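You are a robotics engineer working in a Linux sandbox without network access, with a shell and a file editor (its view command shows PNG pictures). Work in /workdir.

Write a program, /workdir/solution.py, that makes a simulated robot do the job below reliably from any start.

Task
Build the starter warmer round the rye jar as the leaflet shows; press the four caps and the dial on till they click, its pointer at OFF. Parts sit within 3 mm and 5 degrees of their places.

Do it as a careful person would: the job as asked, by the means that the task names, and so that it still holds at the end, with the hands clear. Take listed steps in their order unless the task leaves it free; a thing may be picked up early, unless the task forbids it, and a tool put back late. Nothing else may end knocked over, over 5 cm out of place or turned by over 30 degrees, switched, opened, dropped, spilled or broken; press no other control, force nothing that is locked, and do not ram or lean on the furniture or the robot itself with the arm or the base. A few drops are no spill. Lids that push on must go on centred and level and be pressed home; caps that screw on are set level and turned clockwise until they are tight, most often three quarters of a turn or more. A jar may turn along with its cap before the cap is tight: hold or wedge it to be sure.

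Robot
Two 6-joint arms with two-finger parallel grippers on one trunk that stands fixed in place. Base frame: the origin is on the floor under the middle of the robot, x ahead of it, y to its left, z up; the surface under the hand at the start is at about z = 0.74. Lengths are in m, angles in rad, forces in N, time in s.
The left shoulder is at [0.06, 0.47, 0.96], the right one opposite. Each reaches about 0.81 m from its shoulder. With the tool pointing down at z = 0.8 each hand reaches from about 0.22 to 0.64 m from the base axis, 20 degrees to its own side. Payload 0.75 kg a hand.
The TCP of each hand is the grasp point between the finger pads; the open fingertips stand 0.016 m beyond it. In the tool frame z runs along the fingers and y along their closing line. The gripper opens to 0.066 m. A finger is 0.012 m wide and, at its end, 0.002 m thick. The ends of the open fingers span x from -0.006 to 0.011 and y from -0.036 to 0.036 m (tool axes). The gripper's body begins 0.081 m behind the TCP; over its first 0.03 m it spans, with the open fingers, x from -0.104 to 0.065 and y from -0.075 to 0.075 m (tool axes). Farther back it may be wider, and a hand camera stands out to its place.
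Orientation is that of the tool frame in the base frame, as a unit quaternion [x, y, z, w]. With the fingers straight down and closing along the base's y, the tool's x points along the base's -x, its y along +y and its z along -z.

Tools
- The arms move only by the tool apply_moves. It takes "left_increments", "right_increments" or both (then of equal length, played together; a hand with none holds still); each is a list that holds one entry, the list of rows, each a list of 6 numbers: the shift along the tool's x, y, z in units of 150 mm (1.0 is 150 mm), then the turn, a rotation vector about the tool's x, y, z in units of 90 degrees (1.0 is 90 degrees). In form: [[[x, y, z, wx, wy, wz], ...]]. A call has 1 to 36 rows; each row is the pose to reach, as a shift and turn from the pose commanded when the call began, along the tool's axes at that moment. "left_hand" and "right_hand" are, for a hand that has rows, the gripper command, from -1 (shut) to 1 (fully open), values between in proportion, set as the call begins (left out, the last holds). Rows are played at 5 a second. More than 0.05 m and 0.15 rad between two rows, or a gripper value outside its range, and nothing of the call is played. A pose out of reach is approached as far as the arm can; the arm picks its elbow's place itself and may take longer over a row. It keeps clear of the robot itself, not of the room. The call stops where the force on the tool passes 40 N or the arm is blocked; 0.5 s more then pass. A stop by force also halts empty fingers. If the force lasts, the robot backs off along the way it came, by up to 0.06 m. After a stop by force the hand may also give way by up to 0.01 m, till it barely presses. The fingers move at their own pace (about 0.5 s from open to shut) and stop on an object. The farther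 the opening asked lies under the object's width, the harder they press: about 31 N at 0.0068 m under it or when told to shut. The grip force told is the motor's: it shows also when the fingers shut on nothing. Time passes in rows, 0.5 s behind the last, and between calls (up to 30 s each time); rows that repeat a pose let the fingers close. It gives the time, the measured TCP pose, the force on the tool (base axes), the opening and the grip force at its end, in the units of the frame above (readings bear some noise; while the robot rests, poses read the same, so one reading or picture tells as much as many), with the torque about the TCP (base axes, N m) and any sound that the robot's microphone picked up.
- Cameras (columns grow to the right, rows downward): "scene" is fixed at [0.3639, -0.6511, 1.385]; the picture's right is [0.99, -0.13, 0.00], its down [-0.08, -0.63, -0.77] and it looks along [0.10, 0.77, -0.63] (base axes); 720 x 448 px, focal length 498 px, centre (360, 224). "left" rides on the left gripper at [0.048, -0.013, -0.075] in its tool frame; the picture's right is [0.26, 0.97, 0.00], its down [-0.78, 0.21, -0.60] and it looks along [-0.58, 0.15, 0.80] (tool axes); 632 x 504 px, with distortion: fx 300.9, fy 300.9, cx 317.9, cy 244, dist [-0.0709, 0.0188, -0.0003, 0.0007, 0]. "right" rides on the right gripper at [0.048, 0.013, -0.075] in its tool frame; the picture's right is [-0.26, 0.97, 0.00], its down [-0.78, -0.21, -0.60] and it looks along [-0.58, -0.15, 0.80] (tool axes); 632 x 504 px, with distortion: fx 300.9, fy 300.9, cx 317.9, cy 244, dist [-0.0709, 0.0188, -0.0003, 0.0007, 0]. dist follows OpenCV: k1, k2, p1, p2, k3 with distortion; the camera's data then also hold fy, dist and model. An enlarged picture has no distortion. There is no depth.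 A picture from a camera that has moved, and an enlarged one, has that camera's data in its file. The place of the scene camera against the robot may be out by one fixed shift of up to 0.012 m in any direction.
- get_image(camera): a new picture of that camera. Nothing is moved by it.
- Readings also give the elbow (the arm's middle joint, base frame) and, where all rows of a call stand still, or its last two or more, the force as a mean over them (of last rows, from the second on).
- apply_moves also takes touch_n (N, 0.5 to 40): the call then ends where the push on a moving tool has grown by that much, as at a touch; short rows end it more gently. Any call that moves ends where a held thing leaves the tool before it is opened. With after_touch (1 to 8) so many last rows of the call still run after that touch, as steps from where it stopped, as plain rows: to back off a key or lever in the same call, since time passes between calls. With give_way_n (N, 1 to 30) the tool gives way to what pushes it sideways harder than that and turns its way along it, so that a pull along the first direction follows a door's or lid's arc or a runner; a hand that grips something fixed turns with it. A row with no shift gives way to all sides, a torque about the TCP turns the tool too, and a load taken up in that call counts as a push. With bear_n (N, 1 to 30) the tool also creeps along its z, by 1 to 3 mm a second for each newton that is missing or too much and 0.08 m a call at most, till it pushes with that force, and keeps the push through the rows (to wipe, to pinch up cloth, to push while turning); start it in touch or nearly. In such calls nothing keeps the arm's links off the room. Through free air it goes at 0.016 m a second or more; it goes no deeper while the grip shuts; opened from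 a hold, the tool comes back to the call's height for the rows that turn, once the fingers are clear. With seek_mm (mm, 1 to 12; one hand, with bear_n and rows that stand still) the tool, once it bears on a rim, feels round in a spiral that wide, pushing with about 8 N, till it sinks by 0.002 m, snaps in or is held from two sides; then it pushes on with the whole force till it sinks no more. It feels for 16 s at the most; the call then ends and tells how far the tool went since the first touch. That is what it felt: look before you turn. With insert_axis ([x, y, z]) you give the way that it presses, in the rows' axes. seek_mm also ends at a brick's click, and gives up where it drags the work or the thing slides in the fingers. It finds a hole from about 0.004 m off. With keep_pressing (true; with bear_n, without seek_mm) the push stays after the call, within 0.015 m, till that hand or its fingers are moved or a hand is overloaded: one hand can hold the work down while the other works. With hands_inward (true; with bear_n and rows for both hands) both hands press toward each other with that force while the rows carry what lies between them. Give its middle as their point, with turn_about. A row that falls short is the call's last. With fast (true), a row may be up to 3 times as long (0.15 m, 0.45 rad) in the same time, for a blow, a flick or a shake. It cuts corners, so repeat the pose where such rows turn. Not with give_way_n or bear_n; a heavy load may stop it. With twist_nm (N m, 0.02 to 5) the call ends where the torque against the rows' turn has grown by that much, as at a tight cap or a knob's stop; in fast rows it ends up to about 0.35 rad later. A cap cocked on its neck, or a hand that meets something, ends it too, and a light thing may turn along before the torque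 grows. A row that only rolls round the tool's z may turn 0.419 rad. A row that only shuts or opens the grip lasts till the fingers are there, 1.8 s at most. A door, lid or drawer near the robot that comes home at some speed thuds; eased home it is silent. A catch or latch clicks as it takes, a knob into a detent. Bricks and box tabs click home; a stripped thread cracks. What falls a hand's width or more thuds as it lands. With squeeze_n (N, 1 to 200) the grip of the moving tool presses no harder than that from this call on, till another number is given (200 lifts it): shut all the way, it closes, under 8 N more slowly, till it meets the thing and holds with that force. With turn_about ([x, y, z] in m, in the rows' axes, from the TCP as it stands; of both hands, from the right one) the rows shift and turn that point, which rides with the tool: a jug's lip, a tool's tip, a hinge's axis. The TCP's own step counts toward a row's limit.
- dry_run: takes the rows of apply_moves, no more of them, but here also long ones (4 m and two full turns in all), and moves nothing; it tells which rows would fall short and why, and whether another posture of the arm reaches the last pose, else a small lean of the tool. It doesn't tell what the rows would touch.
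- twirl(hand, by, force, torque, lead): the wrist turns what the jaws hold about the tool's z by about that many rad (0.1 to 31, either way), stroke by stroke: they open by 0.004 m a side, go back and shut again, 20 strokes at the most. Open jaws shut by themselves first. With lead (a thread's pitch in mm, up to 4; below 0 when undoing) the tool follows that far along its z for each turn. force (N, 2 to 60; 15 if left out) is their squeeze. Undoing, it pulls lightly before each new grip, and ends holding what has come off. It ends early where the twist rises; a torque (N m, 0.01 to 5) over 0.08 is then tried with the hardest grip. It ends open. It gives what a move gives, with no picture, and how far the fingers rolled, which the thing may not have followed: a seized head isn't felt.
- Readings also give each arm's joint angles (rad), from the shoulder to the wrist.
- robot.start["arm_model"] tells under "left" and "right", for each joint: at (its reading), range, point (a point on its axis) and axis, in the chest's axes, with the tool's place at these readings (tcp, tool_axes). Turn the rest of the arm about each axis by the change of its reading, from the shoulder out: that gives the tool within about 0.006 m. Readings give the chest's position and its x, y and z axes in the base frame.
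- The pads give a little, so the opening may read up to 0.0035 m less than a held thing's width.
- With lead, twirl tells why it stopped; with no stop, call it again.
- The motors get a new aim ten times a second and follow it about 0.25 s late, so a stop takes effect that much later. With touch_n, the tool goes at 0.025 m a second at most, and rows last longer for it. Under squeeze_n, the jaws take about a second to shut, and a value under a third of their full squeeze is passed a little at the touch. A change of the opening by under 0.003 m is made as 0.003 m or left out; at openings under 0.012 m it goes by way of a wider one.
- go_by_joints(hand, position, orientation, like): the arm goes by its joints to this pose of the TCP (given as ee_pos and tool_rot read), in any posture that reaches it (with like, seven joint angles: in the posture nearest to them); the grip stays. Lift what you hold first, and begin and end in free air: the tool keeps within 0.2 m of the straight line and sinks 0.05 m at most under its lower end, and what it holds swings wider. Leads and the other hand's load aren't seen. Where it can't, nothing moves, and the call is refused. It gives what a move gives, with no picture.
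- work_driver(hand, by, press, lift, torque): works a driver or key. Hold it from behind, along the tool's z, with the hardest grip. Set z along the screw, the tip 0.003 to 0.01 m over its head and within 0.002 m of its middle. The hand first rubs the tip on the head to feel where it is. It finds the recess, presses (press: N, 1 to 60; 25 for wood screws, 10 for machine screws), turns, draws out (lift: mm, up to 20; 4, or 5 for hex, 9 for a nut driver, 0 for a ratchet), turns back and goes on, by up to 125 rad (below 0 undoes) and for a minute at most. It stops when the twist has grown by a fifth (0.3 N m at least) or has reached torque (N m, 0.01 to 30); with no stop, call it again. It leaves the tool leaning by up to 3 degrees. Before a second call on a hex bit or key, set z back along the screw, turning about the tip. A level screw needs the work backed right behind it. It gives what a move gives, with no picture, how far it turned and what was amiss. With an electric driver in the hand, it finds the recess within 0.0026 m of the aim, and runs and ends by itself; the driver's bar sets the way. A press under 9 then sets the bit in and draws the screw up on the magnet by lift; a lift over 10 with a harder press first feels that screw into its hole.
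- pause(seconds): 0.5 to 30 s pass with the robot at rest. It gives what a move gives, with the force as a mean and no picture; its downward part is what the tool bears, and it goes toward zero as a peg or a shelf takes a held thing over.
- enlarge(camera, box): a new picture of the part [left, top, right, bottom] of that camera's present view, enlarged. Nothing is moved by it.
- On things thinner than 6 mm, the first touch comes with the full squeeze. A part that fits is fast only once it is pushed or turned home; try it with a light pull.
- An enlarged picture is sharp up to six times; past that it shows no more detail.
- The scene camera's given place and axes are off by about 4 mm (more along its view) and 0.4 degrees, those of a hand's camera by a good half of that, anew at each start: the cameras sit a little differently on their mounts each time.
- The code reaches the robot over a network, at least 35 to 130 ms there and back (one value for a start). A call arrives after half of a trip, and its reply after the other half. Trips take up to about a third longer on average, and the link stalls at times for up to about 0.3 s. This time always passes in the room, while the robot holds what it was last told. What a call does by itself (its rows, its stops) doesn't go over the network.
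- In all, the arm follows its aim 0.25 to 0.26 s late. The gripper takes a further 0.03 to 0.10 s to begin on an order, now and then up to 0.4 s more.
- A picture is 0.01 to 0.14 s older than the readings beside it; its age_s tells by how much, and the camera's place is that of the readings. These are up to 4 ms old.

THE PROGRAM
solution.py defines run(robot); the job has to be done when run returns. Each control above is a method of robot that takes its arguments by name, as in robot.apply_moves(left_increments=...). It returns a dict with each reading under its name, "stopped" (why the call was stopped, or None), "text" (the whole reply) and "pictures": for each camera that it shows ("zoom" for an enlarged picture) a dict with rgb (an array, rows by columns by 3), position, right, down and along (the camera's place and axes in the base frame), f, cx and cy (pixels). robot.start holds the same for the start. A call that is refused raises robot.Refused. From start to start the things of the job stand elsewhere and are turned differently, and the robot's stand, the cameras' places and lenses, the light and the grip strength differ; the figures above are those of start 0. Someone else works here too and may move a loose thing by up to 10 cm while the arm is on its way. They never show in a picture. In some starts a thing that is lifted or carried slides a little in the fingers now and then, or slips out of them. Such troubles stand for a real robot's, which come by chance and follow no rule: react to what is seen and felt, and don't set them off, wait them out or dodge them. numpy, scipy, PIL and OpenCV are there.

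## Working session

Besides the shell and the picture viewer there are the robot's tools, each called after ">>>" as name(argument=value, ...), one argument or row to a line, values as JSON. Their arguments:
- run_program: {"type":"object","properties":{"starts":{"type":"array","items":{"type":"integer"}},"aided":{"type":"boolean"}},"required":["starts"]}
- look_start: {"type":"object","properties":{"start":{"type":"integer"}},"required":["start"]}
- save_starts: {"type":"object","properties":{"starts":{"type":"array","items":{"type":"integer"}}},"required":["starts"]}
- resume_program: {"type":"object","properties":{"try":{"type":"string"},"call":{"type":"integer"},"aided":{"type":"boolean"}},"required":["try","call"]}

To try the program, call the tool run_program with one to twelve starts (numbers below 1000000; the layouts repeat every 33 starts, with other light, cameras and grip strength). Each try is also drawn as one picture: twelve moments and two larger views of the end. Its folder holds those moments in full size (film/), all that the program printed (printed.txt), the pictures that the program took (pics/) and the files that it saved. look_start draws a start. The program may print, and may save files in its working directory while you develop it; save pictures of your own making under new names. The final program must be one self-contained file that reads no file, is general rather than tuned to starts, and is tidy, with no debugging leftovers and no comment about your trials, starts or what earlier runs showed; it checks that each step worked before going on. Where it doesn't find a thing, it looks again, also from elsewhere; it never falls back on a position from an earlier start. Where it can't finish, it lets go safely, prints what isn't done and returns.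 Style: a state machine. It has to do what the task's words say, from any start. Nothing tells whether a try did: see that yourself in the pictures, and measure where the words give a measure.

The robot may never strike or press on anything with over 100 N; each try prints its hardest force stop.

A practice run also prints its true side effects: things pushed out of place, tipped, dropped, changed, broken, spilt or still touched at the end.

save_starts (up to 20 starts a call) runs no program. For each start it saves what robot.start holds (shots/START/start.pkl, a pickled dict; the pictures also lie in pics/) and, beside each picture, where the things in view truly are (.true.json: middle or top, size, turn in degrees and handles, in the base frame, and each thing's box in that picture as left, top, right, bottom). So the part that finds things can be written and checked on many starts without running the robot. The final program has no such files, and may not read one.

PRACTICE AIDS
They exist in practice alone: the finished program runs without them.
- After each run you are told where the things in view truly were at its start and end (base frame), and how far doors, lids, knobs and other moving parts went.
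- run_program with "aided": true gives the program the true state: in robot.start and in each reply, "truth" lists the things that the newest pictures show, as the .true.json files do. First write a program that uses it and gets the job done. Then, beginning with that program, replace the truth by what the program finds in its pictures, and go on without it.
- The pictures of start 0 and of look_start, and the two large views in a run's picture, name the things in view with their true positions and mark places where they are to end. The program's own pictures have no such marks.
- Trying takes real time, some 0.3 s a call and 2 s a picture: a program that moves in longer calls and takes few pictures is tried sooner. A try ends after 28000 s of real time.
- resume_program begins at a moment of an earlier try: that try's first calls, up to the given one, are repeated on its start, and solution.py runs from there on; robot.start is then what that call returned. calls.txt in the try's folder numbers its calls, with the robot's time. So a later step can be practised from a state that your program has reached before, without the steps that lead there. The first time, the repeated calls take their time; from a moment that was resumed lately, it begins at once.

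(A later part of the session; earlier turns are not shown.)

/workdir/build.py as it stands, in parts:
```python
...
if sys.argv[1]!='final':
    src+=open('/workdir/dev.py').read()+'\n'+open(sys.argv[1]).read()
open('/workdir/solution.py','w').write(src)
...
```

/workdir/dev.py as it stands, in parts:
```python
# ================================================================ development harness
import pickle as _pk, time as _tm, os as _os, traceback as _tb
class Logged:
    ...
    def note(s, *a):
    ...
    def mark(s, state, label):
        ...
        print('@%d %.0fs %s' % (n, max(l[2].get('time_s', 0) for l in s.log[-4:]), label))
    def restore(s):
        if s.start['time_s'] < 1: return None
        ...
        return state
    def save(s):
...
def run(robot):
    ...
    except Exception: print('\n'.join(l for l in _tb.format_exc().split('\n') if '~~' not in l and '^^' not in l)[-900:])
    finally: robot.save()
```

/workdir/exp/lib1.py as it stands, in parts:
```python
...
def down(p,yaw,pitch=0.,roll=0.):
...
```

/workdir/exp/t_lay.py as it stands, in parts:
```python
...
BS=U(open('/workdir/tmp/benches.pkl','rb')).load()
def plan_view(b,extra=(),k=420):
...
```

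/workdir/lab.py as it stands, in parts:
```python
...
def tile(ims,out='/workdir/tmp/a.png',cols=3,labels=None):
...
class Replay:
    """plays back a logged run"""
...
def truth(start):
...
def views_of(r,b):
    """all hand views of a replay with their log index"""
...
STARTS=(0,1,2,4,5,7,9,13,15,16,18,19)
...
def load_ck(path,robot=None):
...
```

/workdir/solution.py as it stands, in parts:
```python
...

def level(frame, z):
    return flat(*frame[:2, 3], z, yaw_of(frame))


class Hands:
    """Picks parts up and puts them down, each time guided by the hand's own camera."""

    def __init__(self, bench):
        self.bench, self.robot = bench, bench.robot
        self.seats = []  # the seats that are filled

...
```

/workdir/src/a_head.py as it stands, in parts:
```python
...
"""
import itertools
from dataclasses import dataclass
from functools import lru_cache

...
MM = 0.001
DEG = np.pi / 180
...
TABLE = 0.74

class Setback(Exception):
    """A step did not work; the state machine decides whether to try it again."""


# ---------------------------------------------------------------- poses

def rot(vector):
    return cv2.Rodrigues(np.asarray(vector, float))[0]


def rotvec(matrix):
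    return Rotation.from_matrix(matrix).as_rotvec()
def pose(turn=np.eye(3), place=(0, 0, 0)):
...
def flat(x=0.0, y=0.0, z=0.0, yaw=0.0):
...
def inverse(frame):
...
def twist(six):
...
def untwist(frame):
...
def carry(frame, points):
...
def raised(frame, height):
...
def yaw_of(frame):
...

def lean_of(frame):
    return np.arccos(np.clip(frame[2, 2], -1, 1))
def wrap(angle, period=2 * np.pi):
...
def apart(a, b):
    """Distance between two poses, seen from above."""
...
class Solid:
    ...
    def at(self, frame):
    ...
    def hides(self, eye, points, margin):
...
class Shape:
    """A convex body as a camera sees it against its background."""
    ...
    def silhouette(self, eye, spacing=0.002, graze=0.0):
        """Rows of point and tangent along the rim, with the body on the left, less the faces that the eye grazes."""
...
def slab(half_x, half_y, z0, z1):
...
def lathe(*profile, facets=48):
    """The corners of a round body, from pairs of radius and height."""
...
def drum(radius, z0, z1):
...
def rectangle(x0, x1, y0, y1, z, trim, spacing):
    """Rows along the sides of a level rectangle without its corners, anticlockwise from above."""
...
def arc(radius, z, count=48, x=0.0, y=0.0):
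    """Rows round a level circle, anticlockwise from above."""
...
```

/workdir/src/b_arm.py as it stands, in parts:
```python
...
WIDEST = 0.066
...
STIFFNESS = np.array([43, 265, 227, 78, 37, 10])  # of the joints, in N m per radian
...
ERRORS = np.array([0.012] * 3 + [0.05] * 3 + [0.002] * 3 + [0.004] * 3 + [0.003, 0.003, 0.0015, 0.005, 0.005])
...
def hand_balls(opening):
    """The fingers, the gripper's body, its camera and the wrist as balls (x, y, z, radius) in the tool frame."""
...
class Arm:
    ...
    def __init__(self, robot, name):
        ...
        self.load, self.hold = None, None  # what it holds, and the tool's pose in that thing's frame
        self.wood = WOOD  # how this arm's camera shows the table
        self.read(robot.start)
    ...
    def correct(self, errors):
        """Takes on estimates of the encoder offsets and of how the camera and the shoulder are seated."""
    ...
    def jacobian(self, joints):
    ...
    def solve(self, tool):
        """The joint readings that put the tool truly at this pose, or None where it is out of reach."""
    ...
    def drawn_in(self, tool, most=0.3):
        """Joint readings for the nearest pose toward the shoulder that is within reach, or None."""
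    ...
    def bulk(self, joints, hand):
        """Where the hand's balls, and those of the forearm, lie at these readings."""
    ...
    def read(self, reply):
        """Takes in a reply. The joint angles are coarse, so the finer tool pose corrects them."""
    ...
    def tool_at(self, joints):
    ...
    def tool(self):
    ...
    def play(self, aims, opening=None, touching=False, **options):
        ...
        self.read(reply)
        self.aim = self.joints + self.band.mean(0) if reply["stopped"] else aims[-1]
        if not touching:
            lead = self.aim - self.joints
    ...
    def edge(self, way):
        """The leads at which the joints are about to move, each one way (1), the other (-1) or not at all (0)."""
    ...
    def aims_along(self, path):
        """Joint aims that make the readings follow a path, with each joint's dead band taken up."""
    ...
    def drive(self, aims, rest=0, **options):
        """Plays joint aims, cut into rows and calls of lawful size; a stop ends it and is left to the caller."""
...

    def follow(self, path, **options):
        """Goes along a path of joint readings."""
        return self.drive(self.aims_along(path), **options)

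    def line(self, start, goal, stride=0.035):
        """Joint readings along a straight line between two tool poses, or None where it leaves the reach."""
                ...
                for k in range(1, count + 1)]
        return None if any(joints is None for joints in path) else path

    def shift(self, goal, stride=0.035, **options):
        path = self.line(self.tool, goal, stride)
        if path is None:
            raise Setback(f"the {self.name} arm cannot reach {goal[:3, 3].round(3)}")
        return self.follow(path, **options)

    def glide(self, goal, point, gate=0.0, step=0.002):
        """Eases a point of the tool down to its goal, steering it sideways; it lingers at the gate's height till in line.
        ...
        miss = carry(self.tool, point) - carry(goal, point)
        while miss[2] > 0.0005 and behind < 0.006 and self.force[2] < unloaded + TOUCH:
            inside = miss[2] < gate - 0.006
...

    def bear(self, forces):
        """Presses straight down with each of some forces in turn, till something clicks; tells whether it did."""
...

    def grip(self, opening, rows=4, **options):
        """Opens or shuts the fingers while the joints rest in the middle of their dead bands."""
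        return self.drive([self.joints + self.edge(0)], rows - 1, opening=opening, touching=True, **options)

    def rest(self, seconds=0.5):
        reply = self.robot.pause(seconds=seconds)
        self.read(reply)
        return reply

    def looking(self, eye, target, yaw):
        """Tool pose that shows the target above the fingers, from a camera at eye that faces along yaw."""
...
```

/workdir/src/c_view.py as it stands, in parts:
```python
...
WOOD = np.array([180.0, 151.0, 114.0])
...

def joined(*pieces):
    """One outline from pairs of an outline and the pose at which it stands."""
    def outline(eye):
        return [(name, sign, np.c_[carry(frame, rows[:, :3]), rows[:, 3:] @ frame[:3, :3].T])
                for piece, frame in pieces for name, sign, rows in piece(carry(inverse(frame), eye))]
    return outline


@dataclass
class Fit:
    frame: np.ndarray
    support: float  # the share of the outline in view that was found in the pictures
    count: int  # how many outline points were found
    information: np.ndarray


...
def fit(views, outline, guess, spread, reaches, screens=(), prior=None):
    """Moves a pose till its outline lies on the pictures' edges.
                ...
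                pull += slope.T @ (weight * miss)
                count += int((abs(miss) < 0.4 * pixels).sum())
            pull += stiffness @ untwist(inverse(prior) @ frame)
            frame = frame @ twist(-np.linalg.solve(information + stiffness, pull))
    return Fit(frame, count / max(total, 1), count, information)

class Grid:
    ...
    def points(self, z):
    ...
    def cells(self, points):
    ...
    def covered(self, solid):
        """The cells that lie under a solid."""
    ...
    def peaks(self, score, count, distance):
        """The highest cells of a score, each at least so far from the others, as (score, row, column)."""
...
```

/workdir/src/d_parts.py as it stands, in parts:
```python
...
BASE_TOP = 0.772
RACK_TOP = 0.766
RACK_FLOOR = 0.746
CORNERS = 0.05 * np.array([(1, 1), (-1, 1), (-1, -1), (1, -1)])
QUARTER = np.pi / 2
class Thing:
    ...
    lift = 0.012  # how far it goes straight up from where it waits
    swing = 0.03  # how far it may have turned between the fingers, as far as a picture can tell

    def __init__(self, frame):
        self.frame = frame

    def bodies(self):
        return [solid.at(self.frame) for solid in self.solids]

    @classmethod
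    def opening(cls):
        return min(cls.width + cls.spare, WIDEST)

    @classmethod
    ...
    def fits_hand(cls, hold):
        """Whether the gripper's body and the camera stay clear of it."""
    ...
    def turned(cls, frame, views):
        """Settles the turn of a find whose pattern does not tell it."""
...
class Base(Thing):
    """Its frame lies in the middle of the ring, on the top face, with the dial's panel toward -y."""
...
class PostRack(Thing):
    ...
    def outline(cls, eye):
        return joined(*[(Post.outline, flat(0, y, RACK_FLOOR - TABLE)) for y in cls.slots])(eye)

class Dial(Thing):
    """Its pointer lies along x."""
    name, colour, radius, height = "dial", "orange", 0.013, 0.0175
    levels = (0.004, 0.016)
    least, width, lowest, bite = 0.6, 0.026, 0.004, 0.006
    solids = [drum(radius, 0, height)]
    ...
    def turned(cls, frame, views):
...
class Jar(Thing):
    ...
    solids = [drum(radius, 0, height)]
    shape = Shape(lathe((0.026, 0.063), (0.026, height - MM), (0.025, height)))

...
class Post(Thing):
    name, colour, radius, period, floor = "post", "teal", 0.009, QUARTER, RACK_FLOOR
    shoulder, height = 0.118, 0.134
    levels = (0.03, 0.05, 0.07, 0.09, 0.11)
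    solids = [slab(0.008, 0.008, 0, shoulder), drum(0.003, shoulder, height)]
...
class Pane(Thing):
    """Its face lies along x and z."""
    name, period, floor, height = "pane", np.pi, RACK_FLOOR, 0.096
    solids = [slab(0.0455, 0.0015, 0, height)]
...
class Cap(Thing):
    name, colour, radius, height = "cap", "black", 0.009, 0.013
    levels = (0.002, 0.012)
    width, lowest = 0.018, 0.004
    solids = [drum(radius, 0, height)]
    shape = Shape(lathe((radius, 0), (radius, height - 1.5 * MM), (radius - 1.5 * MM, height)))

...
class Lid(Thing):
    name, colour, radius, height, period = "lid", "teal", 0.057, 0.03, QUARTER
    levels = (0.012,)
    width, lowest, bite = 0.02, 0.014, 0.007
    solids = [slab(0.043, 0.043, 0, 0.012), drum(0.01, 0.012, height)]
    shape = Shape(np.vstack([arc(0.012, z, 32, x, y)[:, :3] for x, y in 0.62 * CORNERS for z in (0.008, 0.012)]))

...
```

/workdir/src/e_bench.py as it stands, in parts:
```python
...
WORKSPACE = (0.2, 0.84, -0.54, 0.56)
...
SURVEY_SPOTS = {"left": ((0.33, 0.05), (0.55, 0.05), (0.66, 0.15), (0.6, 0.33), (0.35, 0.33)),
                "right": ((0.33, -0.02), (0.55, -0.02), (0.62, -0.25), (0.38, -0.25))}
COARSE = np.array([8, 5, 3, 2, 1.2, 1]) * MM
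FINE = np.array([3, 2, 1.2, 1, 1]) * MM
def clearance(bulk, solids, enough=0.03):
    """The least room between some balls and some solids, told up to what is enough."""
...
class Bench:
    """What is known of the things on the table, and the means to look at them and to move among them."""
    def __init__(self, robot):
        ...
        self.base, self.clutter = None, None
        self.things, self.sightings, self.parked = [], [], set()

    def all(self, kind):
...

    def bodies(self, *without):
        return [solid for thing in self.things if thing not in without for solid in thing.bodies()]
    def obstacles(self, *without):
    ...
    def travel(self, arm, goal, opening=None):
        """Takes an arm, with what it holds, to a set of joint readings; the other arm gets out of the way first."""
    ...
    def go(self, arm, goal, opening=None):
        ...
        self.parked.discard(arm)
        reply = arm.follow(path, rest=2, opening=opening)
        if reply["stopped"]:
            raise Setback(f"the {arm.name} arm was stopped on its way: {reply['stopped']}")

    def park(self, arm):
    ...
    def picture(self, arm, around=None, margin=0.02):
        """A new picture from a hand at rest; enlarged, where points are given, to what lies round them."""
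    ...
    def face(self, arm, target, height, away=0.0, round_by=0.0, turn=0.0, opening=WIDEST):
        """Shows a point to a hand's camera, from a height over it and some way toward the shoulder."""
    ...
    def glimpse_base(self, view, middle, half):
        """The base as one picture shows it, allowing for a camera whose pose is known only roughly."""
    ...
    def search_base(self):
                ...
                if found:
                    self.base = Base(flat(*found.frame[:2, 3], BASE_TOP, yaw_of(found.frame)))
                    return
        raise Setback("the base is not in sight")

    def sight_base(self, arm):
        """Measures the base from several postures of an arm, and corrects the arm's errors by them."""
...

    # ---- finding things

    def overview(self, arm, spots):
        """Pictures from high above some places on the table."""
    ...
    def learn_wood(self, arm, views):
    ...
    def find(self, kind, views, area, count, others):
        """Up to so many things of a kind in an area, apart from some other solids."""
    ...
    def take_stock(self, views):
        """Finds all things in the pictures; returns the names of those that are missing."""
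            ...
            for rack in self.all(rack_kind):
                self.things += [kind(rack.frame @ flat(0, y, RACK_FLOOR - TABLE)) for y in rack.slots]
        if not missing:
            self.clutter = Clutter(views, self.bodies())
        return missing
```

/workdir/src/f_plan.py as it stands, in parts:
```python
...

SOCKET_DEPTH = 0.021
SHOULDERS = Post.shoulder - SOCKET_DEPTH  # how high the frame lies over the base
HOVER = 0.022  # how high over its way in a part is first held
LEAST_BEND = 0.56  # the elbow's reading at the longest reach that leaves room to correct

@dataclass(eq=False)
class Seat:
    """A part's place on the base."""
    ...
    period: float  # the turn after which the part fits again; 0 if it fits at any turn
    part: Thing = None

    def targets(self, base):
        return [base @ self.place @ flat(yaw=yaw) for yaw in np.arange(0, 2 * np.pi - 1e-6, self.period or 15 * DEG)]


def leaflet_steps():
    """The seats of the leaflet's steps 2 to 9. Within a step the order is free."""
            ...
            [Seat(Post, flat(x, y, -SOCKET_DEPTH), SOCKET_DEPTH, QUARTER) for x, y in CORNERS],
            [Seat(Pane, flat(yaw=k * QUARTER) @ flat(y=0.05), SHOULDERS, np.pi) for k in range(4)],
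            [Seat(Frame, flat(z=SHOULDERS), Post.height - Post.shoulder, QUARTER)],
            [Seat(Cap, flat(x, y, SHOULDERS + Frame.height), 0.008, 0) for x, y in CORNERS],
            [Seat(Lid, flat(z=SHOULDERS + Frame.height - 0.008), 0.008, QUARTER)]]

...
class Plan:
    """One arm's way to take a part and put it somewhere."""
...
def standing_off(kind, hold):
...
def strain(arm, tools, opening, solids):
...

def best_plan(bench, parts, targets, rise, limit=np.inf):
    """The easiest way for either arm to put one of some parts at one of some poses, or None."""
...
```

```bash
cd /workdir; cat > exp/t_dim.py <<'E'
exec(open('/workdir/lab.py').read())
def go(run,ck,kind,make,p0,sel):
    h=load_ck(ck);b=h.bench
    r=Replay(run);V=[v for v in views_of(r,b) if v.zoom]
    groups=[]
    for t in b.all(kind):
        vs=[v for v in V if np.linalg.norm(v.tool[:2,3]-t.frame[:2,3])<.035 and v.tool[2,3]<t.frame[2,3]+kind.height+.06]
        if len(vs)>=2: groups.append((t,vs[:2]))
    for p in p0:
        out=[]
        for t,vs in groups:
            F=t.frame
            for v in vs:
                g=fit([v],make(*p),F,[.005,.005,.01,.002,.002,.05],COARSE[1:]);F=g.frame
                out.append('%.1f(%.2f)'%((g.frame[2,3]-kind.floor)*1e3,g.support))
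        print(kind.name,p,' '.join(out))
def sil(name,sign,sh): return lambda eye:[(name,sign,sh.silhouette(eye))]
go('020_start0','020_start0/ck_556',Cap,lambda r,h,c:sil('red',-1,Shape(lathe((r*MM,0),(r*MM,(h-c)*MM),((r-c)*MM,h*MM)))),[(9,13,1.5),(9,12,1.5),(9,12,1),(8.8,12,1)],0)
go('020_start0','020_start0/ck_556',Lid,lambda a,c,z0,z1:sil('teal',1,Shape(np.vstack([arc(c*MM,z*MM,32,x,y)[:,:3] for x,y in CORNERS/.05*(a-c)*MM for z in(z0,z1)]))),[(43,12,8,12),(43,12,6,9),(43,10,6,9),(42,10,6,10),(42,8,6,10),(41,8,6,10)],0)
go('017_start0','013_start0/ck_125',Jar,lambda r,z0,c:sil('gold',1,Shape(lathe((r*MM,z0*MM),(r*MM,(76-c)*MM),((r-c)*MM,.076)))),[(26,63,1),(25.5,64,1),(25.5,65,1),(26,65,1),(25,66,1)],0)
go('013_start0','013_start0/ck_54',Dial,lambda r,h,c:sil('teal',-1,Shape(lathe((r*MM,0),(r*MM,(h-c)*MM),((r-c)*MM,h*MM)))),[(13,17.5,1),(13,16,1),(13,16,1.5)],0)
print([(t['name'],t['size']) for t in truth(0) if any(k in t['name'] for k in('lid','jar','dial','frame','plate'))])
E
python3 exp/t_dim.py
```

```text
cap (9, 13, 1.5) -1.7(1.00) -1.7(1.00) -1.5(1.00) -1.5(1.00) -1.7(0.98) -1.4(0.98) -1.0(0.97) -1.3(0.93)
cap (9, 12, 1.5) 0.8(1.00) 0.5(0.98) 0.8(1.00) 0.6(1.00) 0.8(0.95) 0.6(0.95) 0.6(0.98) 0.5(0.95)
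cap (9, 12, 1) -0.5(1.00) -0.5(0.98) -0.4(1.00) -0.5(1.00) -0.4(0.97) -0.2(0.95) -0.2(0.97) -0.4(0.88)
cap (8.8, 12, 1) 1.3(1.00) 0.6(1.00) 1.8(1.00) 1.0(1.00) 1.1(0.97) 0.7(0.95) 2.2(0.97) 1.4(0.93)
lid (43, 12, 8, 12) -5.5(0.85) -5.2(0.92)
lid (43, 12, 6, 9) -2.1(0.90) -1.9(0.92)
lid (43, 10, 6, 9) -2.3(0.89) -2.2(0.93)
lid (42, 10, 6, 10) -0.9(0.87) -1.4(0.91)
lid (42, 8, 6, 10) -1.3(0.70) -1.7(0.87)
lid (41, 8, 6, 10) 1.4(0.71) -0.0(0.87)
jar (26, 63, 1) -1.2(0.80) -1.3(0.77)
jar (25.5, 64, 1) 0.8(0.98) -0.1(0.95)
jar (25.5, 65, 1) 1.2(0.99) 0.1(0.92)
jar (26, 65, 1) -0.2(0.96) -0.7(0.88)
jar (25, 66, 1) 3.3(0.76) 1.3(0.74)
dial (13, 17.5, 1) 0.3(0.94) -0.9(0.89)
dial (13, 16, 1) 2.1(1.00) 1.3(0.97)
dial (13, 16, 1.5) 2.7(1.00) 2.0(0.97)
[('heat plate', [0.058, 0.058, 0.012]), ('rye starter jar', [0.054, 0.054, 0.076]), ('top frame', [0.122, 0.122, 0.008]), ('warmer lid', [0.086, 0.086, 0.03])]
```

```bash
cd /workdir; python3 - <<'E'
p='src/d_parts.py';s=open(p).read()
def rep(a,b):
    global s
    assert a in s,a
    s=s.replace(a,b)
rep('"dial", "orange", 0.013, 0.0175','"dial", "orange", 0.013, 0.017')
rep("least, width, lowest, bite = 0.6, 0.026, 0.004, 0.006","least, width, lowest, bite, clicks = 0.6, 0.026, 0.004, 0.006, True")
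rep("lathe((0.026, 0.063), (0.026, height - MM), (0.025, height))","lathe((0.0257, 0.065), (0.0257, height - MM), (0.0247, height))")
rep('"cap", "black", 0.009, 0.013','"cap", "black", 0.009, 0.012')
rep("levels = (0.002, 0.012)","levels = (0.002, 0.011)")
rep("width, lowest = 0.018, 0.004","width, lowest, clicks = 0.018, 0.0035, True")
rep("(radius, height - 1.5 * MM), (radius - 1.5 * MM, height)","(radius, height - 1.2 * MM), (radius - 1.2 * MM, height)")
rep("    levels = (0.012,)\n    width, lowest, bite = 0.02, 0.014, 0.007\n    solids = [slab(0.043, 0.043, 0, 0.012), drum(0.01, 0.012, height)]","    levels = (0.009,)\n    width, lowest, bite = 0.02, 0.014, 0.007\n    solids = [slab(0.043, 0.043, 0, 0.01), drum(0.01, 0.01, height)]")
rep("arc(0.012, z, 32, x, y)[:, :3] for x, y in 0.62 * CORNERS for z in (0.008, 0.012)]))","lathe((0.0118, 0.0058), (0.0118, 0.008), (0.011, 0.009), facets=32) + (x, y, 0)\n                             for x, y in 0.62 * CORNERS]))")
rep('''    swing = 0.03 ''','''    clicks = False  # whether it has to be pressed on till it clicks
    racked = False  # whether it waits upright in a rack
    swing = 0.03 ''')
rep('''    shoulder, height = 0.118, 0.134
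''','''    shoulder, height, racked = 0.118, 0.134, True
''')
rep('''    name, period, floor, height = "pane", np.pi, RACK_FLOOR, 0.096''','''    name, period, floor, height, racked = "pane", np.pi, RACK_FLOOR, 0.096, True''')
rep('''    def __init__(self, frame):
        self.frame = frame
''','''    def __init__(self, frame):
        self.frame = self.home = frame
        self.riders = []  # the things that stand in it or on it

    def move(self, frame):
        """Notes a new pose, for its riders too."""
        for rider in self.riders:
            rider.frame = frame @ inverse(self.frame) @ rider.frame
        self.frame = frame
''')
open(p,'w').write(s)

p='src/a_head.py';s=open(p).read()
rep('''def lean_of(frame):''','''def level(frame, z):
    return flat(*frame[:2, 3], z, yaw_of(frame))


def between(a, b, share):
    """The level pose a share of the way from one to another."""
    return flat(*(a[:3, 3] + share * (b[:3, 3] - a[:3, 3])), yaw_of(a) + share * wrap(yaw_of(b) - yaw_of(a)))


def lean_of(frame):''')
rep('''class Setback(Exception):
    """A step did not work; the state machine decides whether to try it again."""
''','''class Setback(Exception):
    """A step did not work; the state machine decides whether to try it again."""


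class Lost(Setback):
    """A thing is not where it was taken to be."""

    def __init__(self, thing, how):
        super().__init__(f"the {thing.name} {how}")
        self.thing = thing
''')
open(p,'w').write(s)

p='src/c_view.py';s=open(p).read()
old=s[s.index("def joined("):s.index("@dataclass\nclass Fit")]
rep(old,'''def joined(*pieces):
    """One outline from triples of an outline, the pose at which it stands and the solids that may hide it."""
    def outline(eye):
        for piece, frame, screens in pieces:
            for name, sign, rows in piece(carry(inverse(frame), eye)):
                rows = np.c_[carry(frame, rows[:, :3]), rows[:, 3:] @ frame[:3, :3].T]
                for solid in screens:
                    rows = rows[~solid.hides(eye, rows[:, :3], 0.001)]
                yield name, sign, rows
    return outline


''')
rep("count += int((abs(miss) < 0.4 * pixels).sum())","count += int(((abs(miss) < 0.4 * pixels) & (rows[:, 7] > 5)).sum())")
rep("    return Fit(frame, count / max(total, 1), count, information)","    return Fit(frame, count / max(total, 1), count, total, information)")
rep("    count: int  # how many outline points were found\n","    count: int  # how many outline points were found\n    sought: int  # and how many were in view\n")
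open(p,'w').write(s)

p='src/b_arm.py';s=open(p).read()
rep('''        self.wood = WOOD ''','''        self.clicked = False  # whether the last sound was of something snapping home
        self.wood = WOOD ''')
rep('''        self.aim = self.joints + self.band.mean(0) if reply["stopped"] else aims[-1]
''','''        for sound in re.findall(r"\\b(snap|click|pop)", " ".join(re.findall("heard.*", reply["text"]))):
            self.clicked = sound != "pop"
        self.aim = self.joints + self.band.mean(0) if reply["stopped"] else aims[-1]
''')
old=s[s.index("    def bear(self"):s.index("    def grip(self")]
rep(old,'''    def bear(self, *forces):
        """Presses straight down with each of some forces in turn, till something clicks."""
        anchor, levers = self.joints, -self.jacobian(self.joints + self.offsets)[2]
        for force in forces:
            aim = anchor + self.edge(np.clip(force * levers, -1, 1)) + force * levers / STIFFNESS
            stopped = self.drive(np.linspace(self.aim, aim, 4)[1:], touching=True)["stopped"]
            self.robot.note("bear", force, self.force, (self.tool[:3, 3] - self.tool_at(anchor)[:3, 3]) * 1e3)
            if stopped or self.clicked:
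                break

''')
rep('''        return None if any(joints is None for joints in path) else path

    def shift(self, goal, stride=0.035, **options):
        path = self.line(self.tool, goal, stride)
        if path is None:
            raise Setback(f"the {self.name} arm cannot reach {goal[:3, 3].round(3)}")
        return self.follow(path, **options)
''','''        if any(joints is None for joints in path) or (abs(np.diff(path, axis=0)) > 1).any():
            return None
        return path

    def shift(self, goal, stride=0.035):
        """Takes the tool along a straight line."""
        path = self.line(self.tool, goal, stride)
        if path is None or abs(path[0] - self.joints).max() > 1:
            raise Setback(f"the {self.name} arm cannot reach {goal[:3, 3].round(3)}")
        self.pursue(path)

    def pursue(self, path, **options):
        """Goes along a path of joint readings on which nothing should stop it."""
        stopped = self.drive(self.aims_along(path), **options)["stopped"]
        if stopped:
            raise Setback(f"the {self.name} arm was stopped: {stopped}")
''')
rep('''    def follow(self, path, **options):
        """Goes along a path of joint readings."""
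        return self.drive(self.aims_along(path), **options)

''','')
rep("behind < 0.006 and","behind < 0.009 and")
rep('''    def rest(self, seconds=0.5):
        reply = self.robot.pause(seconds=seconds)
        self.read(reply)
        return reply

''','''    def has_hold(self):
        """Whether its load is still between the fingers."""
        return self.opening > max(self.load.width - 0.006, 0.0007)

''')
rep('''    def grip(self, opening, rows=4, **options):
        """Opens or shuts the fingers while the joints rest in the middle of their dead bands."""
        return self.drive([self.joints + self.edge(0)], rows - 1, opening=opening, touching=True, **options)''','''    def grip(self, opening):
        """Opens or shuts the fingers, or leaves them, while the joints rest in the middle of their dead bands."""
        self.drive([self.joints + self.edge(0)], rest=3, opening=opening, touching=True)''')
open(p,'w').write(s)
p='src/a_head.py';s=open(p).read()
rep("import itertools\n","import itertools\nimport re\n")
open(p,'w').write(s)
p='src/d_parts.py';s=open(p).read()
rep("(Post.outline, flat(0, y, RACK_FLOOR - TABLE))","(Post.outline, flat(0, y, RACK_FLOOR - TABLE), ())")
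open(p,'w').write(s)

p='src/e_bench.py';s=open(p).read()
rep('''        reply = arm.follow(path, rest=2, opening=opening)
        if reply["stopped"]:
            raise Setback(f"the {arm.name} arm was stopped on its way: {reply['stopped']}")
''','''        arm.pursue(path, rest=2, opening=opening)
''')
rep("self.things, self.sightings, self.parked = [], [], set()","self.things, self.parked = [], set()\n        self.stands, self.sightings = [], []  # the poses that the base has had, and how the hands saw it there")
old=s[s.index("    def sight_base(self"):s.index("    # ---- finding things")]
rep(old,'''    def sight_base(self, arm, count):
        """Measures the base from so many postures of an arm, and corrects the arm's errors by them."""
        middle, seen = carry(self.base.frame, [0, -0.0285, 0]), 0
        for height, away, round_by, turn in BASE_POSTURES:
            if seen == count or not self.face(arm, middle, height, away, round_by * DEG, turn * DEG, opening=0):
                continue
            view = self.picture(arm, self.base.bodies()[0].corners, 0.015 if seen > 2 else 0.04)
            found = self.glimpse_base(view, middle, 0.2)
            if found:
                seen += 1
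                spread = np.linalg.inv(found.information) + np.diag([0.2 * MM] * 3 + [0.0007] * 3) ** 2
                self.sightings.append((arm, view.joints, inverse(view.frame) @ found.frame, len(self.stands) - 1,
                                       np.linalg.cholesky(np.linalg.inv(spread)).T))
                self.adjust()
        if seen < count * 0.6:
            raise Lost(self.base, f"is not seen well enough by the {arm.name} camera")

    def calibrate(self, count):
        """Measures the base where it now stands with both hands."""
        self.stands.append(self.base.frame)
        for arm in self.arms:
            self.sight_base(arm, count)

    def adjust(self):
        """Finds the encoder offsets, camera mounts and base poses that explain all sightings of the base."""
        stands, split = self.stands, 2 * len(ERRORS)
        spreads = np.r_[ERRORS, ERRORS, np.ones(3 * len(stands))]

        def misses(values):
            for arm, errors in zip(self.arms, (values * spreads)[:split].reshape(2, -1)):
                arm.correct(errors)
            self.stands = [stand @ flat(x, y, 0, yaw) for stand, (x, y, yaw) in zip(stands, values[split:].reshape(-1, 3))]
            return np.concatenate([values] + [weight @ untwist(inverse(arm.tool_at(joints) @ arm.mount @ seen) @ self.stands[k])
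                                              for arm, joints, seen, k, weight in self.sightings])

        values = np.r_[self.left.errors, self.right.errors, np.zeros(3 * len(stands))] / spreads
        misses(least_squares(misses, values, x_scale="jac", loss="soft_l1", f_scale=2, max_nfev=12).x)
        self.base.move(self.stands[-1])

''')
rep('''COARSE = np''','''# Height, distance toward the shoulder, and in degrees how far round the base and how far turned the camera is.
BASE_POSTURES = ((0.32, 0.1, 0, 0), (0.25, 0.14, 70, -50), (0.25, 0.05, 0, -115), (0.24, 0.24, 0, -20),
                 (0.3, 0.18, -60, -30), (0.25, 0.14, -70, 60), (0.25, 0.05, 0, 115), (0.3, 0.18, 60, 40))
COARSE = np''')
rep('''                    self.base = Base(flat(*found.frame[:2, 3], BASE_TOP, yaw_of(found.frame)))
''','''                    self.base = self.base or Base(found.frame)
                    self.base.move(level(found.frame, BASE_TOP))
''')
rep('''                self.things += [kind(rack.frame @ flat(0, y, RACK_FLOOR - TABLE)) for y in rack.slots]
''','''                rack.riders = [kind(rack.frame @ flat(0, y, RACK_FLOOR - TABLE)) for y in rack.slots]
                self.things += rack.riders
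''')
rep('''    def bodies(self, *without):''','''    def carrier(self, thing):
        """What a thing stands in or on, or None where that is the table."""
        return next((other for other in self.things if thing in other.riders), None)

    def lifted(self, thing):
        if self.carrier(thing):
            self.carrier(thing).riders.remove(thing)

    def bodies(self, *without):''')
s+='''
    def relocate(self, thing):
        """Looks for a thing from above: round its last place, and then all over the table."""
        if isinstance(thing, Base):
            return self.search_base()
        x, y = thing.frame[:2, 3]
        nearer = min(self.arms, key=lambda arm: np.linalg.norm(arm.shoulder[:2] - (x, y)))
        rounds = ((nearer, ((x, y), (x - 0.08, y + 0.06), (x + 0.05, y - 0.06))),
                  *((arm, SURVEY_SPOTS[arm.name]) for arm in self.arms))
        views = []
        for arm, spots in rounds:
            views += self.overview(arm, spots)
            found = views and self.find(type(thing), views, WORKSPACE, 1, self.bodies(thing, *thing.riders))
            if found:
                turn = wrap(yaw_of(found[0].frame) - yaw_of(thing.frame), thing.period or 2 * np.pi)
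                return thing.move(flat(*found[0].frame[:3, 3], yaw_of(thing.frame) + turn))
        raise Lost(thing, "is nowhere to be seen")
'''
s=s.replace("        return missing\n\n\n    def relocate","        return missing\n\n    def relocate")
open(p,'w').write(s)

p='src/f_plan.py';s=open(p).read()
rep("SOCKET_DEPTH = 0.021","SOCKET_DEPTH = 0.0205")
rep("flat(y=0.05), SHOULDERS, np.pi)","flat(0, 0.05, MM), SHOULDERS - MM, np.pi)")
rep("Frame.height - 0.008), 0.008, QUARTER)","Frame.height - 0.0058), 0.006, QUARTER)")
rep("HOVER = 0.022 ","HOVER = 0.018 ")
rep('''    part: Thing = None

    def targets(self, base):
        return [base @ self.place @ flat(yaw=yaw) for yaw in np.arange(0, 2 * np.pi - 1e-6, self.period or 15 * DEG)]
''','''    part: Thing = None  # what has been put there
    done: bool = False  # whether that sits as it should

    def targets(self, base):
        turns = np.arange(0, 2 * np.pi - 1e-6, self.period or 15 * DEG)
        return [(0.0, base @ self.place @ flat(yaw=yaw)) for yaw in turns]
''')
old=s[s.index("def best_plan("):]
rep(old,'''def best_plan(bench, parts, targets, rise=0.0, limit=np.inf, dragged=None):
    """The easiest way for either arm to put one of some parts at one of some poses, or None.

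    The targets are pairs of a cost and a pose, the cheapest first. Where the part is only the handle by which
    a thing is dragged, the hand must be able to go there in a straight line.
    """
    kind, best, known = type(parts[0]), None, {}
    moving = [dragged, *dragged.riders] if dragged else []
    for degrees in sorted(range(kind.tilts[0], kind.tilts[1] + 1, 5), key=abs):
        tilting = (degrees / 15) ** 2
        if tilting + targets[0][0] >= limit:
            break
        holds = [hold for hold in kind.holds(degrees * DEG) if kind.fits_hand(hold)]
        for part, arm, hold in itertools.product(parts, bench.arms, holds):
            tool = part.frame @ hold
            taking = tilting + strain(arm, (tool, raised(tool, part.lift), part.frame @ standing_off(kind, hold)),
                                      kind.opening(), bench.obstacles(part))
            for cost, target in targets:
                if taking + cost >= limit:
                    break
                end = target @ hold
                key = arm.name, (end.round(4) + 0.0).tobytes()
                if key not in known:
                    known[key] = strain(arm, [raised(end, up) for up in (0, rise / 2, rise + HOVER)], kind.opening(),
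                                        bench.obstacles(part, *moving))
                if taking + cost + known[key] < limit and (not dragged or arm.line(tool, end)):
                    limit = taking + cost + known[key]
                    best = Plan(limit, arm, part, hold, target)
    return best


class Floor:
    """How far each spot of the table lies from the clutter, and from each of some things."""

    def __init__(self, bench, things):
        self.grid = grid = bench.clutter.grid
        free = [~np.any([grid.covered(solid) for solid in thing.bodies()], 0) for thing in things]
        self.maps = np.array([bench.clutter.distance + 0.005] + [
            (cv2.distanceTransform(cells.astype("u1"), cv2.DIST_L2, 5) - 0.5) * grid.cell for cells in free])

    def room(self, points):
        """The least distance of each set of points from the clutter and from each thing."""
        column, row = np.moveaxis(np.clip(self.grid.cells(points), 0, np.array(self.maps.shape[:0:-1]) - 1), -1, 0)
        return self.maps[:, row, column].min(-1)


def reaches(bench, places):
    """How far some places lie from the left and from the right shoulder."""
    return [np.linalg.norm(places[..., :2] - arm.shoulder[:2], axis=-1) for arm in bench.arms]


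def excess(length, easy, unit_of_cost):
    return (np.maximum(length - easy, 0) / unit_of_cost) ** 2


def placed(poses, points):
    """Points of a thing, seen from above, at each of some rows of x, y and yaw."""
    spots = (poses[..., :1] + 1j * poses[..., 1:2]) + np.exp(1j * poses[..., 2:]) * (points[:, 0] + 1j * points[:, 1])
    return np.stack([spots.real, spots.imag], -1)


def awkwardness(bench, thing, poses):
    """What it would cost to work with the base, or a rack, at some rows of x, y and yaw."""
    if isinstance(thing, Base):
        left, right = reaches(bench, poses)
        return excess(left, 0.49, 0.018) + np.minimum(excess(right, 0.57, 0.022), 10) + excess(right, 0.64, 0.08)
    slots = carry(inverse(thing.frame), [rider.frame[:3, 3] for rider in thing.riders])
    strayed = np.linalg.norm(poses[:, :2] - thing.home[:2, 3], axis=1) > 0.038
    strayed |= abs(wrap(poses[:, 2] - yaw_of(thing.home))) > 17 * DEG
    return excess(reaches(bench, placed(poses, slots))[0].max(1), 0.585, 0.012) + 1000 * strayed


def plan_drag(bench, thing):
    """A drag that brings the base, or a rack, within easier reach, with the things in its way; or None."""
    others = [other for other in bench.things if other is not thing and not bench.carrier(other)]
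    floor = Floor(bench, others)
    loose = np.array([False] + [hasattr(other, "width") and other is not bench.base for other in others])
    low, high = thing.solids[0].corners.min(0), thing.solids[0].corners.max(0)
    rim = rectangle(low[0], high[0], low[1], high[1], 0, -0.004, 0.012)
    now = np.array([*thing.frame[:2, 3], yaw_of(thing.frame)])
    shifts, turns = (np.arange(-30, 31) * 0.01, np.arange(-90, 91, 15)) if thing is bench.base else (
        np.arange(-8, 9) * 0.005, np.arange(-15, 16, 5))
    moves = np.array(list(itertools.product(shifts, shifts, turns * DEG)))
    costs = awkwardness(bench, thing, now + moves) + 6 * np.hypot(*moves.T[:2]) + abs(moves[:, 2])
    limit = awkwardness(bench, thing, now[None])[0] - 1
    margins = np.minimum(0.012, floor.room(placed(now, rim)) - 0.003)[:, None]
    order = np.argsort(costs)[:np.count_nonzero(costs < limit)]
    order = order[~(floor.room(placed(now + moves[order], rim[::3])) < margins)[~loose].any(0)][:3000]
    blocked = np.any([floor.room(placed(now + share * moves[order], rim)) < margins for share in np.linspace(0, 1, 16)], 0)
    costs = costs[order] + np.where(loose, 1.5, np.inf)[:, None].repeat(len(order), 1).sum(0, where=blocked)
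    goals = [(k, flat(*(now + moves[order[k]])[:2], thing.floor, (now + moves[order[k]])[2]))
             for k in np.argsort(costs)[:np.count_nonzero(costs < limit)][:600]]
    handle = min(thing.riders if thing is not bench.base else [thing], key=lambda part: reaches(bench, part.frame[:, 3])[0])
    targets = [(costs[k], goal @ inverse(thing.frame) @ handle.frame) for k, goal in goals]
    plan = targets and best_plan(bench, [handle], targets, limit=limit + 6, dragged=thing)
    if not plan:
        return None, []
    chosen = next(k for (k, _), (_, target) in zip(goals, targets) if target is plan.target)
    return plan, [other for other, hit in zip(others, blocked[1:, chosen]) if hit]


def free_spots(bench, part, cost_at, keep_off=()):
    """Some good places on the table for a part, well apart, as pairs of cost and pose."""
    floor = Floor(bench, [thing for thing in bench.things if thing is not part] + list(keep_off))
    room = floor.maps.min(0) - part.radius
    costs = cost_at(floor.grid.points(TABLE)) + excess(-room, -0.045, 0.015) + 1000 * (room < 0.014)
    return [(-score, flat(floor.grid.xs[column], floor.grid.ys[row], TABLE, yaw_of(part.frame)))
            for score, row, column in floor.grid.peaks(-costs, 10, 0.03) if score > -1000]


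def turned_about(spots):
    return [(cost, spot @ flat(yaw=turn * DEG)) for cost, spot in spots for turn in (0, 30, -30, 60, -60, 90, -90, 180)]


def plan_aside(bench, part, drag, thing):
    """A way to put a part out of the way of a drag."""
    goal = drag.target @ inverse(drag.part.frame) @ thing.frame
    swept = [type(thing)(between(thing.frame, goal, share)) for share in np.linspace(0, 1, 8)]

    def cost_at(places):
        return excess(np.minimum(*reaches(bench, places)), 0.5, 0.04) + 4 * np.linalg.norm(places - part.frame[:3, 3], axis=-1)

    spots = free_spots(bench, part, cost_at, swept)
    return best_plan(bench, [part], turned_about(spots)) if spots else None


def plan_relay(bench, parts, seat, limit):
    """A way to hand a part on, by way of the table, to the arm that can reach its seat; or None."""
    part, best = min(parts, key=lambda part: abs(part.frame[1, 3])), None
    start = part.frame
    for _, spot in free_spots(bench, part, lambda places: excess(np.maximum(*reaches(bench, places)), 0.55, 0.03)):
        first = best_plan(bench, [part], turned_about([(0.0, spot)]), limit=limit)
        if first:
            part.frame = first.target
            second = best_plan(bench, [part], seat.targets(bench.base.frame), seat.rise, limit - first.cost)
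            part.frame = start
            if second and second.arm is not first.arm:
                best, limit = first, first.cost + second.cost - 0.5
    return best
''')
open(p,'w').write(s)
E
cat > src/g_hands.py <<'E'


# ---------------------------------------------------------------- handling

# Where a part is aimed, in millimetres off its seat, at each try to get it in.
TRIES = ((0, 0), (0, 0), (1.5, 0), (-0.8, 1.3), (-0.8, -1.3), (1.3, 2.2), (1.3, -2.2), (-2.5, 0))


class Hands:
    """Picks parts up and puts them down, each time guided by the hand's own camera."""

    def __init__(self, bench):
        self.bench, self.robot = bench, bench.robot

    # ---- looking from close by

    def sight(self, arm, thing, reaches=COARSE):
        """Measures a thing that stands free; returns its pose as this posture of the arm shows it."""
        bench = self.bench
        view = bench.picture(arm, np.vstack([solid.corners for solid in thing.bodies()]), 0.015)
        found = fit([view], thing.outline, thing.frame, [0.005, 0.005, 0.0015, 0.004, 0.004, 0.05], reaches, bench.screens(thing))
        self.robot.note("sight", thing.name, untwist(inverse(thing.frame) @ found.frame) * 1e3, round(found.support, 2), found.count)
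        if found.support < 0.45 or found.count < 12:
            raise Lost(thing, "is not where it was")
        thing.move(level(found.frame, thing.frame[2, 3]))
        return level(found.frame, found.frame[2, 3])

    def sight_load(self, arm, view):
        """Measures how the part lies in the fingers, in which it may have slid down."""
        part, fingers = arm.load, view.fingers
        if not arm.has_hold():
            raise Setback(f"the {part.name} is no longer between the fingers")
        view.fingers = [] if part.racked else fingers
        outline, fits = joined((part.outline, inverse(arm.hold), ())), []
        for slide in (0, 0.004, 0.008, 0.013):
            fits.append(fit([view], outline, raised(view.tool, -slide), [0.003, 0.0015, 0.003, part.swing / 2, part.swing, 0.03], FINE))
            if fits[0].support > 0.8:
                break
        view.fingers = fingers
        found = max(fits, key=lambda found: found.support + 0.1 * (found is fits[0]))
        self.robot.note("hold", untwist(inverse(view.tool) @ found.frame) * 1e3, round(found.support, 2), found.count)
        if found.support > 0.35:
            arm.hold = arm.hold @ inverse(found.frame) @ view.tool
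        part.frame = view.tool @ inverse(arm.hold)

    def sight_assembly(self, view, without):
        """Measures the base by itself and its posts, or by the top frame; returns its pose as this picture shows it."""
        bench, base = self.bench, self.bench.base
        riders = [part for part in base.riders if part is not without]
        marks = [part for part in riders if isinstance(part, Frame)] or [base] + [part for part in riders if isinstance(part, Post)]
        inward = inverse(base.frame)
        outline = joined(*[(mark.outline, inward @ mark.frame, [solid.at(inward) for solid in bench.screens(mark)]) for mark in marks])
        found = fit([view], outline, base.frame, [0.002, 0.002, 0.0015, 0.003, 0.003, 0.008], COARSE[1:])
        self.robot.note("base", untwist(inverse(base.frame) @ found.frame) * 1e3, round(found.support, 2), found.count)
        if found.support < 0.35 and found.sought > 50:
            raise Lost(base, "is not where it was")
        if found.count < 25:
            return base.frame
        base.move(level(found.frame, BASE_TOP))
        return found.frame

    # ---- taking

    def grasp(self, arm, part, hold):
        """Shuts the fingers on a part, looking at it on the way down and once more before they close."""
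        self.bench.travel(arm, arm.solve(part.frame @ standing_off(type(part), hold)), part.opening())
        seen = self.sight(arm, part)
        arm.shift(seen @ standing_off(type(part), hold) @ flat(z=0.008))
        arm.shift(seen @ hold @ flat(z=-0.01), stride=0.01)
        if arm.glide(seen @ hold, np.zeros(3), gate=0.002) > 0.003:
            raise Lost(part, "is in the way of the fingers")
        astray = untwist(inverse(self.sight(arm, part, FINE) @ hold) @ arm.tool)
        if np.hypot(*astray[:2]) > 0.004:
            raise Setback(f"the fingers are not round the middle of the {part.name}")
        arm.grip(0)
        self.robot.note("grip", astray * 1e3, arm.opening * 1e3)
        if abs(arm.opening - part.width + 0.001) > 0.004 or arm.opening < 0.0007:
            raise Lost(part, "is not between the fingers")
        arm.load, arm.hold = part, hold @ twist(astray * [1, 0, 1, 0, 1, 0])

    def lift(self, arm, height):
        """Takes the held part straight up, and out of what it stood in."""
        arm.shift(raised(arm.tool, height), stride=0.008)
        self.bench.lifted(arm.load)

    def let_go(self, arm):
        part = arm.load
        arm.grip(part.opening())
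        arm.load = None
        arm.shift(arm.tool @ inverse(arm.hold) @ standing_off(type(part), arm.hold), stride=0.01)

    def withdraw(self, arm):
        """Draws an empty hand back from among the things."""
        if clearance(arm.bulk(arm.joints, hand_balls(WIDEST)), self.bench.obstacles()) < 0.015:
            arm.grip(min(arm.opening + 0.008, WIDEST))
            path = [arm.drawn_in(arm.tool @ flat(z=-back)) for back in np.arange(1, 7) * 0.01]
            arm.pursue([joints for joints in path if joints is not None] or [arm.joints])

    # ---- putting

    def lower(self, arm, target, rise, past=0.002):
        """Eases the held part down to a pose, the last of the way inside something; returns how far it falls short."""
        return arm.glide(raised(target, -past) @ arm.hold, inverse(arm.hold)[:3, 3], gate=rise + past + 0.001) - past

    def set_down(self, arm, target):
        """Stands the held part on the table or in its rack, and lets go."""
        part, rise = arm.load, (RACK_TOP - RACK_FLOOR) * arm.load.racked
        self.bench.travel(arm, arm.solve(raised(target, rise + HOVER) @ arm.hold))
        self.sight_load(arm, self.bench.picture(arm))
        for offset in TRIES:
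            arm.shift(raised(target, rise + 0.009) @ arm.hold, stride=0.006)
            if self.lower(arm, target @ flat(*np.multiply(offset, MM)), rise) < 0.005:
                part.frame = level(arm.tool @ inverse(arm.hold), part.floor)
                return self.let_go(arm)
        raise Setback(f"the {part.name} does not go down")

    def insert(self, arm, seat, place):
        """Carries the held part over its seat and lowers it in; place is its pose on the base."""
        part, bench = arm.load, self.bench
        bench.travel(arm, arm.solve(raised(bench.base.frame @ place, seat.rise + HOVER) @ arm.hold))
        for offset in (None,) + TRIES:
            view = bench.picture(arm)
            self.sight_load(arm, view)
            target = self.sight_assembly(view, part) @ place
            if offset:
                short = self.lower(arm, target @ flat(*np.multiply(offset, MM)), seat.rise)
                if 0.002 < short < seat.rise - 0.006 and not part.clicks:
                    arm.bear(9)
                    arm.grip(None)
                    short = self.lower(arm, target, seat.rise)
                self.robot.note("down", short * 1e3, arm.force)
                if short < (seat.rise - 0.004 if part.clicks else 0.003):
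                    part.frame = bench.base.frame @ place
                    return
                arm.shift(raised(arm.tool, seat.rise + 0.004 - min(short, seat.rise)), stride=0.008)
            arm.shift(raised(target, seat.rise + 0.009) @ arm.hold, stride=0.005)
        raise Setback(f"the {part.name} does not go into its place")

    def press(self, arm):
        """Presses the held part home; tells whether it clicked."""
        if not arm.clicked:
            arm.bear(10, 16, 22, 28)
        arm.grip(None)
        return arm.clicked

    def misfit(self, arm, seat):
        """Measures a part that has been let go; returns its shift and turn from its seat."""
        part, bench = seat.part, self.bench
        place = inverse(bench.base.frame) @ part.frame
        base = self.sight_assembly(bench.picture(arm), part)
        view = bench.picture(arm, np.vstack([solid.corners for solid in part.bodies()]), 0.015)
        spread = [0.004, 0.004, 0.003, part.swing, part.swing, 0.1]
        found = fit([view], part.outline, part.turned(base @ place, [view]), spread, COARSE[1:], bench.screens(part))
        error = untwist(level(inverse(base @ seat.place) @ found.frame, (inverse(base @ seat.place) @ found.frame)[2, 3]))
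        error[3], error[5] = lean_of(found.frame), wrap(error[5], seat.period) if seat.period else 0
        self.robot.note("check", error * 1e3, round(found.support, 2), found.count)
        if found.support < 0.35:
            raise Lost(part, "is not in its place")
        part.frame = bench.base.frame @ level(inverse(base) @ found.frame, (inverse(base) @ found.frame)[2, 3])
        return error

    # ---- dragging

    def drag(self, plan, thing):
        """Slides the base, or a rack, over the table by a handle, leg by leg, making up for its lag."""
        arm, handle, bench = plan.arm, plan.part, self.bench
        self.grasp(arm, handle, plan.hold)
        start, hold = handle.frame, plan.hold
        place = inverse(thing.frame) @ start
        legs = int(max(apart(start, plan.target) / 0.025, abs(wrap(yaw_of(plan.target) - yaw_of(start))) / 0.15)) + 1
        lag = 0.0
        for leg in range(1, legs + 2):
            goal = between(start, plan.target, min(leg / legs, 1))
            arm.shift(goal @ hold @ flat(yaw=-np.clip(lag, -0.1, 0.1) * hold[2, 2] ** 2), stride=0.006)
            guess = level(arm.tool @ inverse(hold), start[2, 3])
            if thing is bench.base:
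                found = fit([bench.picture(arm)], Base.outline, guess, [0.005, 0.005, 0.002, 0.01, 0.01, 0.2], np.r_[0.014, COARSE])
                if found.support < 0.4:
                    raise Lost(thing, "does not follow the hand")
                guess = level(found.frame, BASE_TOP)
                lag += 0.7 * wrap(yaw_of(goal) - yaw_of(guess))
            self.robot.note("drag", untwist(inverse(goal) @ guess) * 1e3, arm.force, arm.opening * 1e3)
            thing.move(guess @ inverse(place))
        self.let_go(arm)
E
cat > src/h_job.py <<'E'


# ---------------------------------------------------------------- the job

MOST_SETBACKS = 14
MOST_DRAGS = 6
EASY = 4.0  # the cost up to which a direct way is taken without a thought of handing the part on


class Job:
    """The state machine. Each state does one thing and returns the next state."""

    def __init__(self, robot):
        self.robot, self.bench = robot, Bench(robot)
        self.hands, self.steps = Hands(self.bench), leaflet_steps()
        self.seat = self.plan = None  # the seat being filled, and the way being taken
        self.origin = None  # where the part in the hand came from: its pose and what it stood in
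        self.dragged, self.drags = None, 0
        self.trouble, self.setbacks = None, 0

    def run(self, state):
        while state:
            self.robot.state(self, state)
            try:
                state = state()
            except (Setback, self.robot.Refused) as trouble:
                print(f"Setback: {trouble}.")
                self.trouble, self.setbacks = trouble, self.setbacks + 1
                state = self.recover if self.setbacks <= MOST_SETBACKS else self.finish

    def seats(self):
        return [seat for step in self.steps for seat in step]

    # ---- getting ready

    def calibrate(self):
        self.bench.search_base()
        self.bench.calibrate(len(BASE_POSTURES))
        return self.survey

    def survey(self):
        """Finds all things; while some are missing, it looks from further places."""
        bench, views = self.bench, []
        for shift in ((0, 0), (0.06, 0.07), (-0.05, -0.08)):
            for arm in bench.arms:
                new = bench.overview(arm, np.add(SURVEY_SPOTS[arm.name], shift))
                bench.learn_wood(arm, new)
                views += new
            missing = bench.take_stock(views)
            if not missing:
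                return self.arrange
        raise Setback("not found: " + ", ".join(missing))

    def arrange(self):
        """Step 1: stands the racks and the base where the hands can work, with what is in the way put aside."""
        bench, self.seat = self.bench, None
        for thing in bench.all(PostRack) + bench.all(PaneRack) + [bench.base]:
            if self.drags >= MOST_DRAGS or bool(thing.riders) == (thing is bench.base):
                continue
            self.plan, in_the_way = plan_drag(bench, thing)
            if in_the_way:
                self.plan = plan_aside(bench, in_the_way[0], self.plan, thing)
            if self.plan:
                self.dragged = thing
                return self.pick if in_the_way else self.drag
        if apart(bench.base.frame, bench.stands[-1]) > 0.01:
            bench.calibrate(4)
        return self.choose

    def drag(self):
        self.drags += 1
        self.hands.drag(self.plan, self.dragged)
        return self.arrange

    # ---- one part after the other

    def choose(self):
        """Takes up the leaflet's next step: its farthest seat first, with the part that is easiest to bring."""
        bench = self.bench
        step = next((step for step in self.steps if not all(seat.done for seat in step)), None)
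        if step is None:
            return self.finish
        seats = sorted((seat for seat in step if not seat.done),
                       key=lambda seat: (not seat.part, -reaches(bench, (bench.base.frame @ seat.place)[:, 3])[0]))
        for seat in seats:
            parts = [seat.part] if seat.part else [part for part in bench.all(seat.kind) if part not in bench.base.riders]
            self.seat, self.plan = seat, best_plan(bench, parts, seat.targets(bench.base.frame), seat.rise)
            if not (seat.kind.racked or seat.part or self.plan and self.plan.cost < EASY):
                relay = plan_relay(bench, parts, seat, self.plan.cost - 2 if self.plan else np.inf)
                if relay:
                    self.seat, self.plan = None, relay
            if self.plan:
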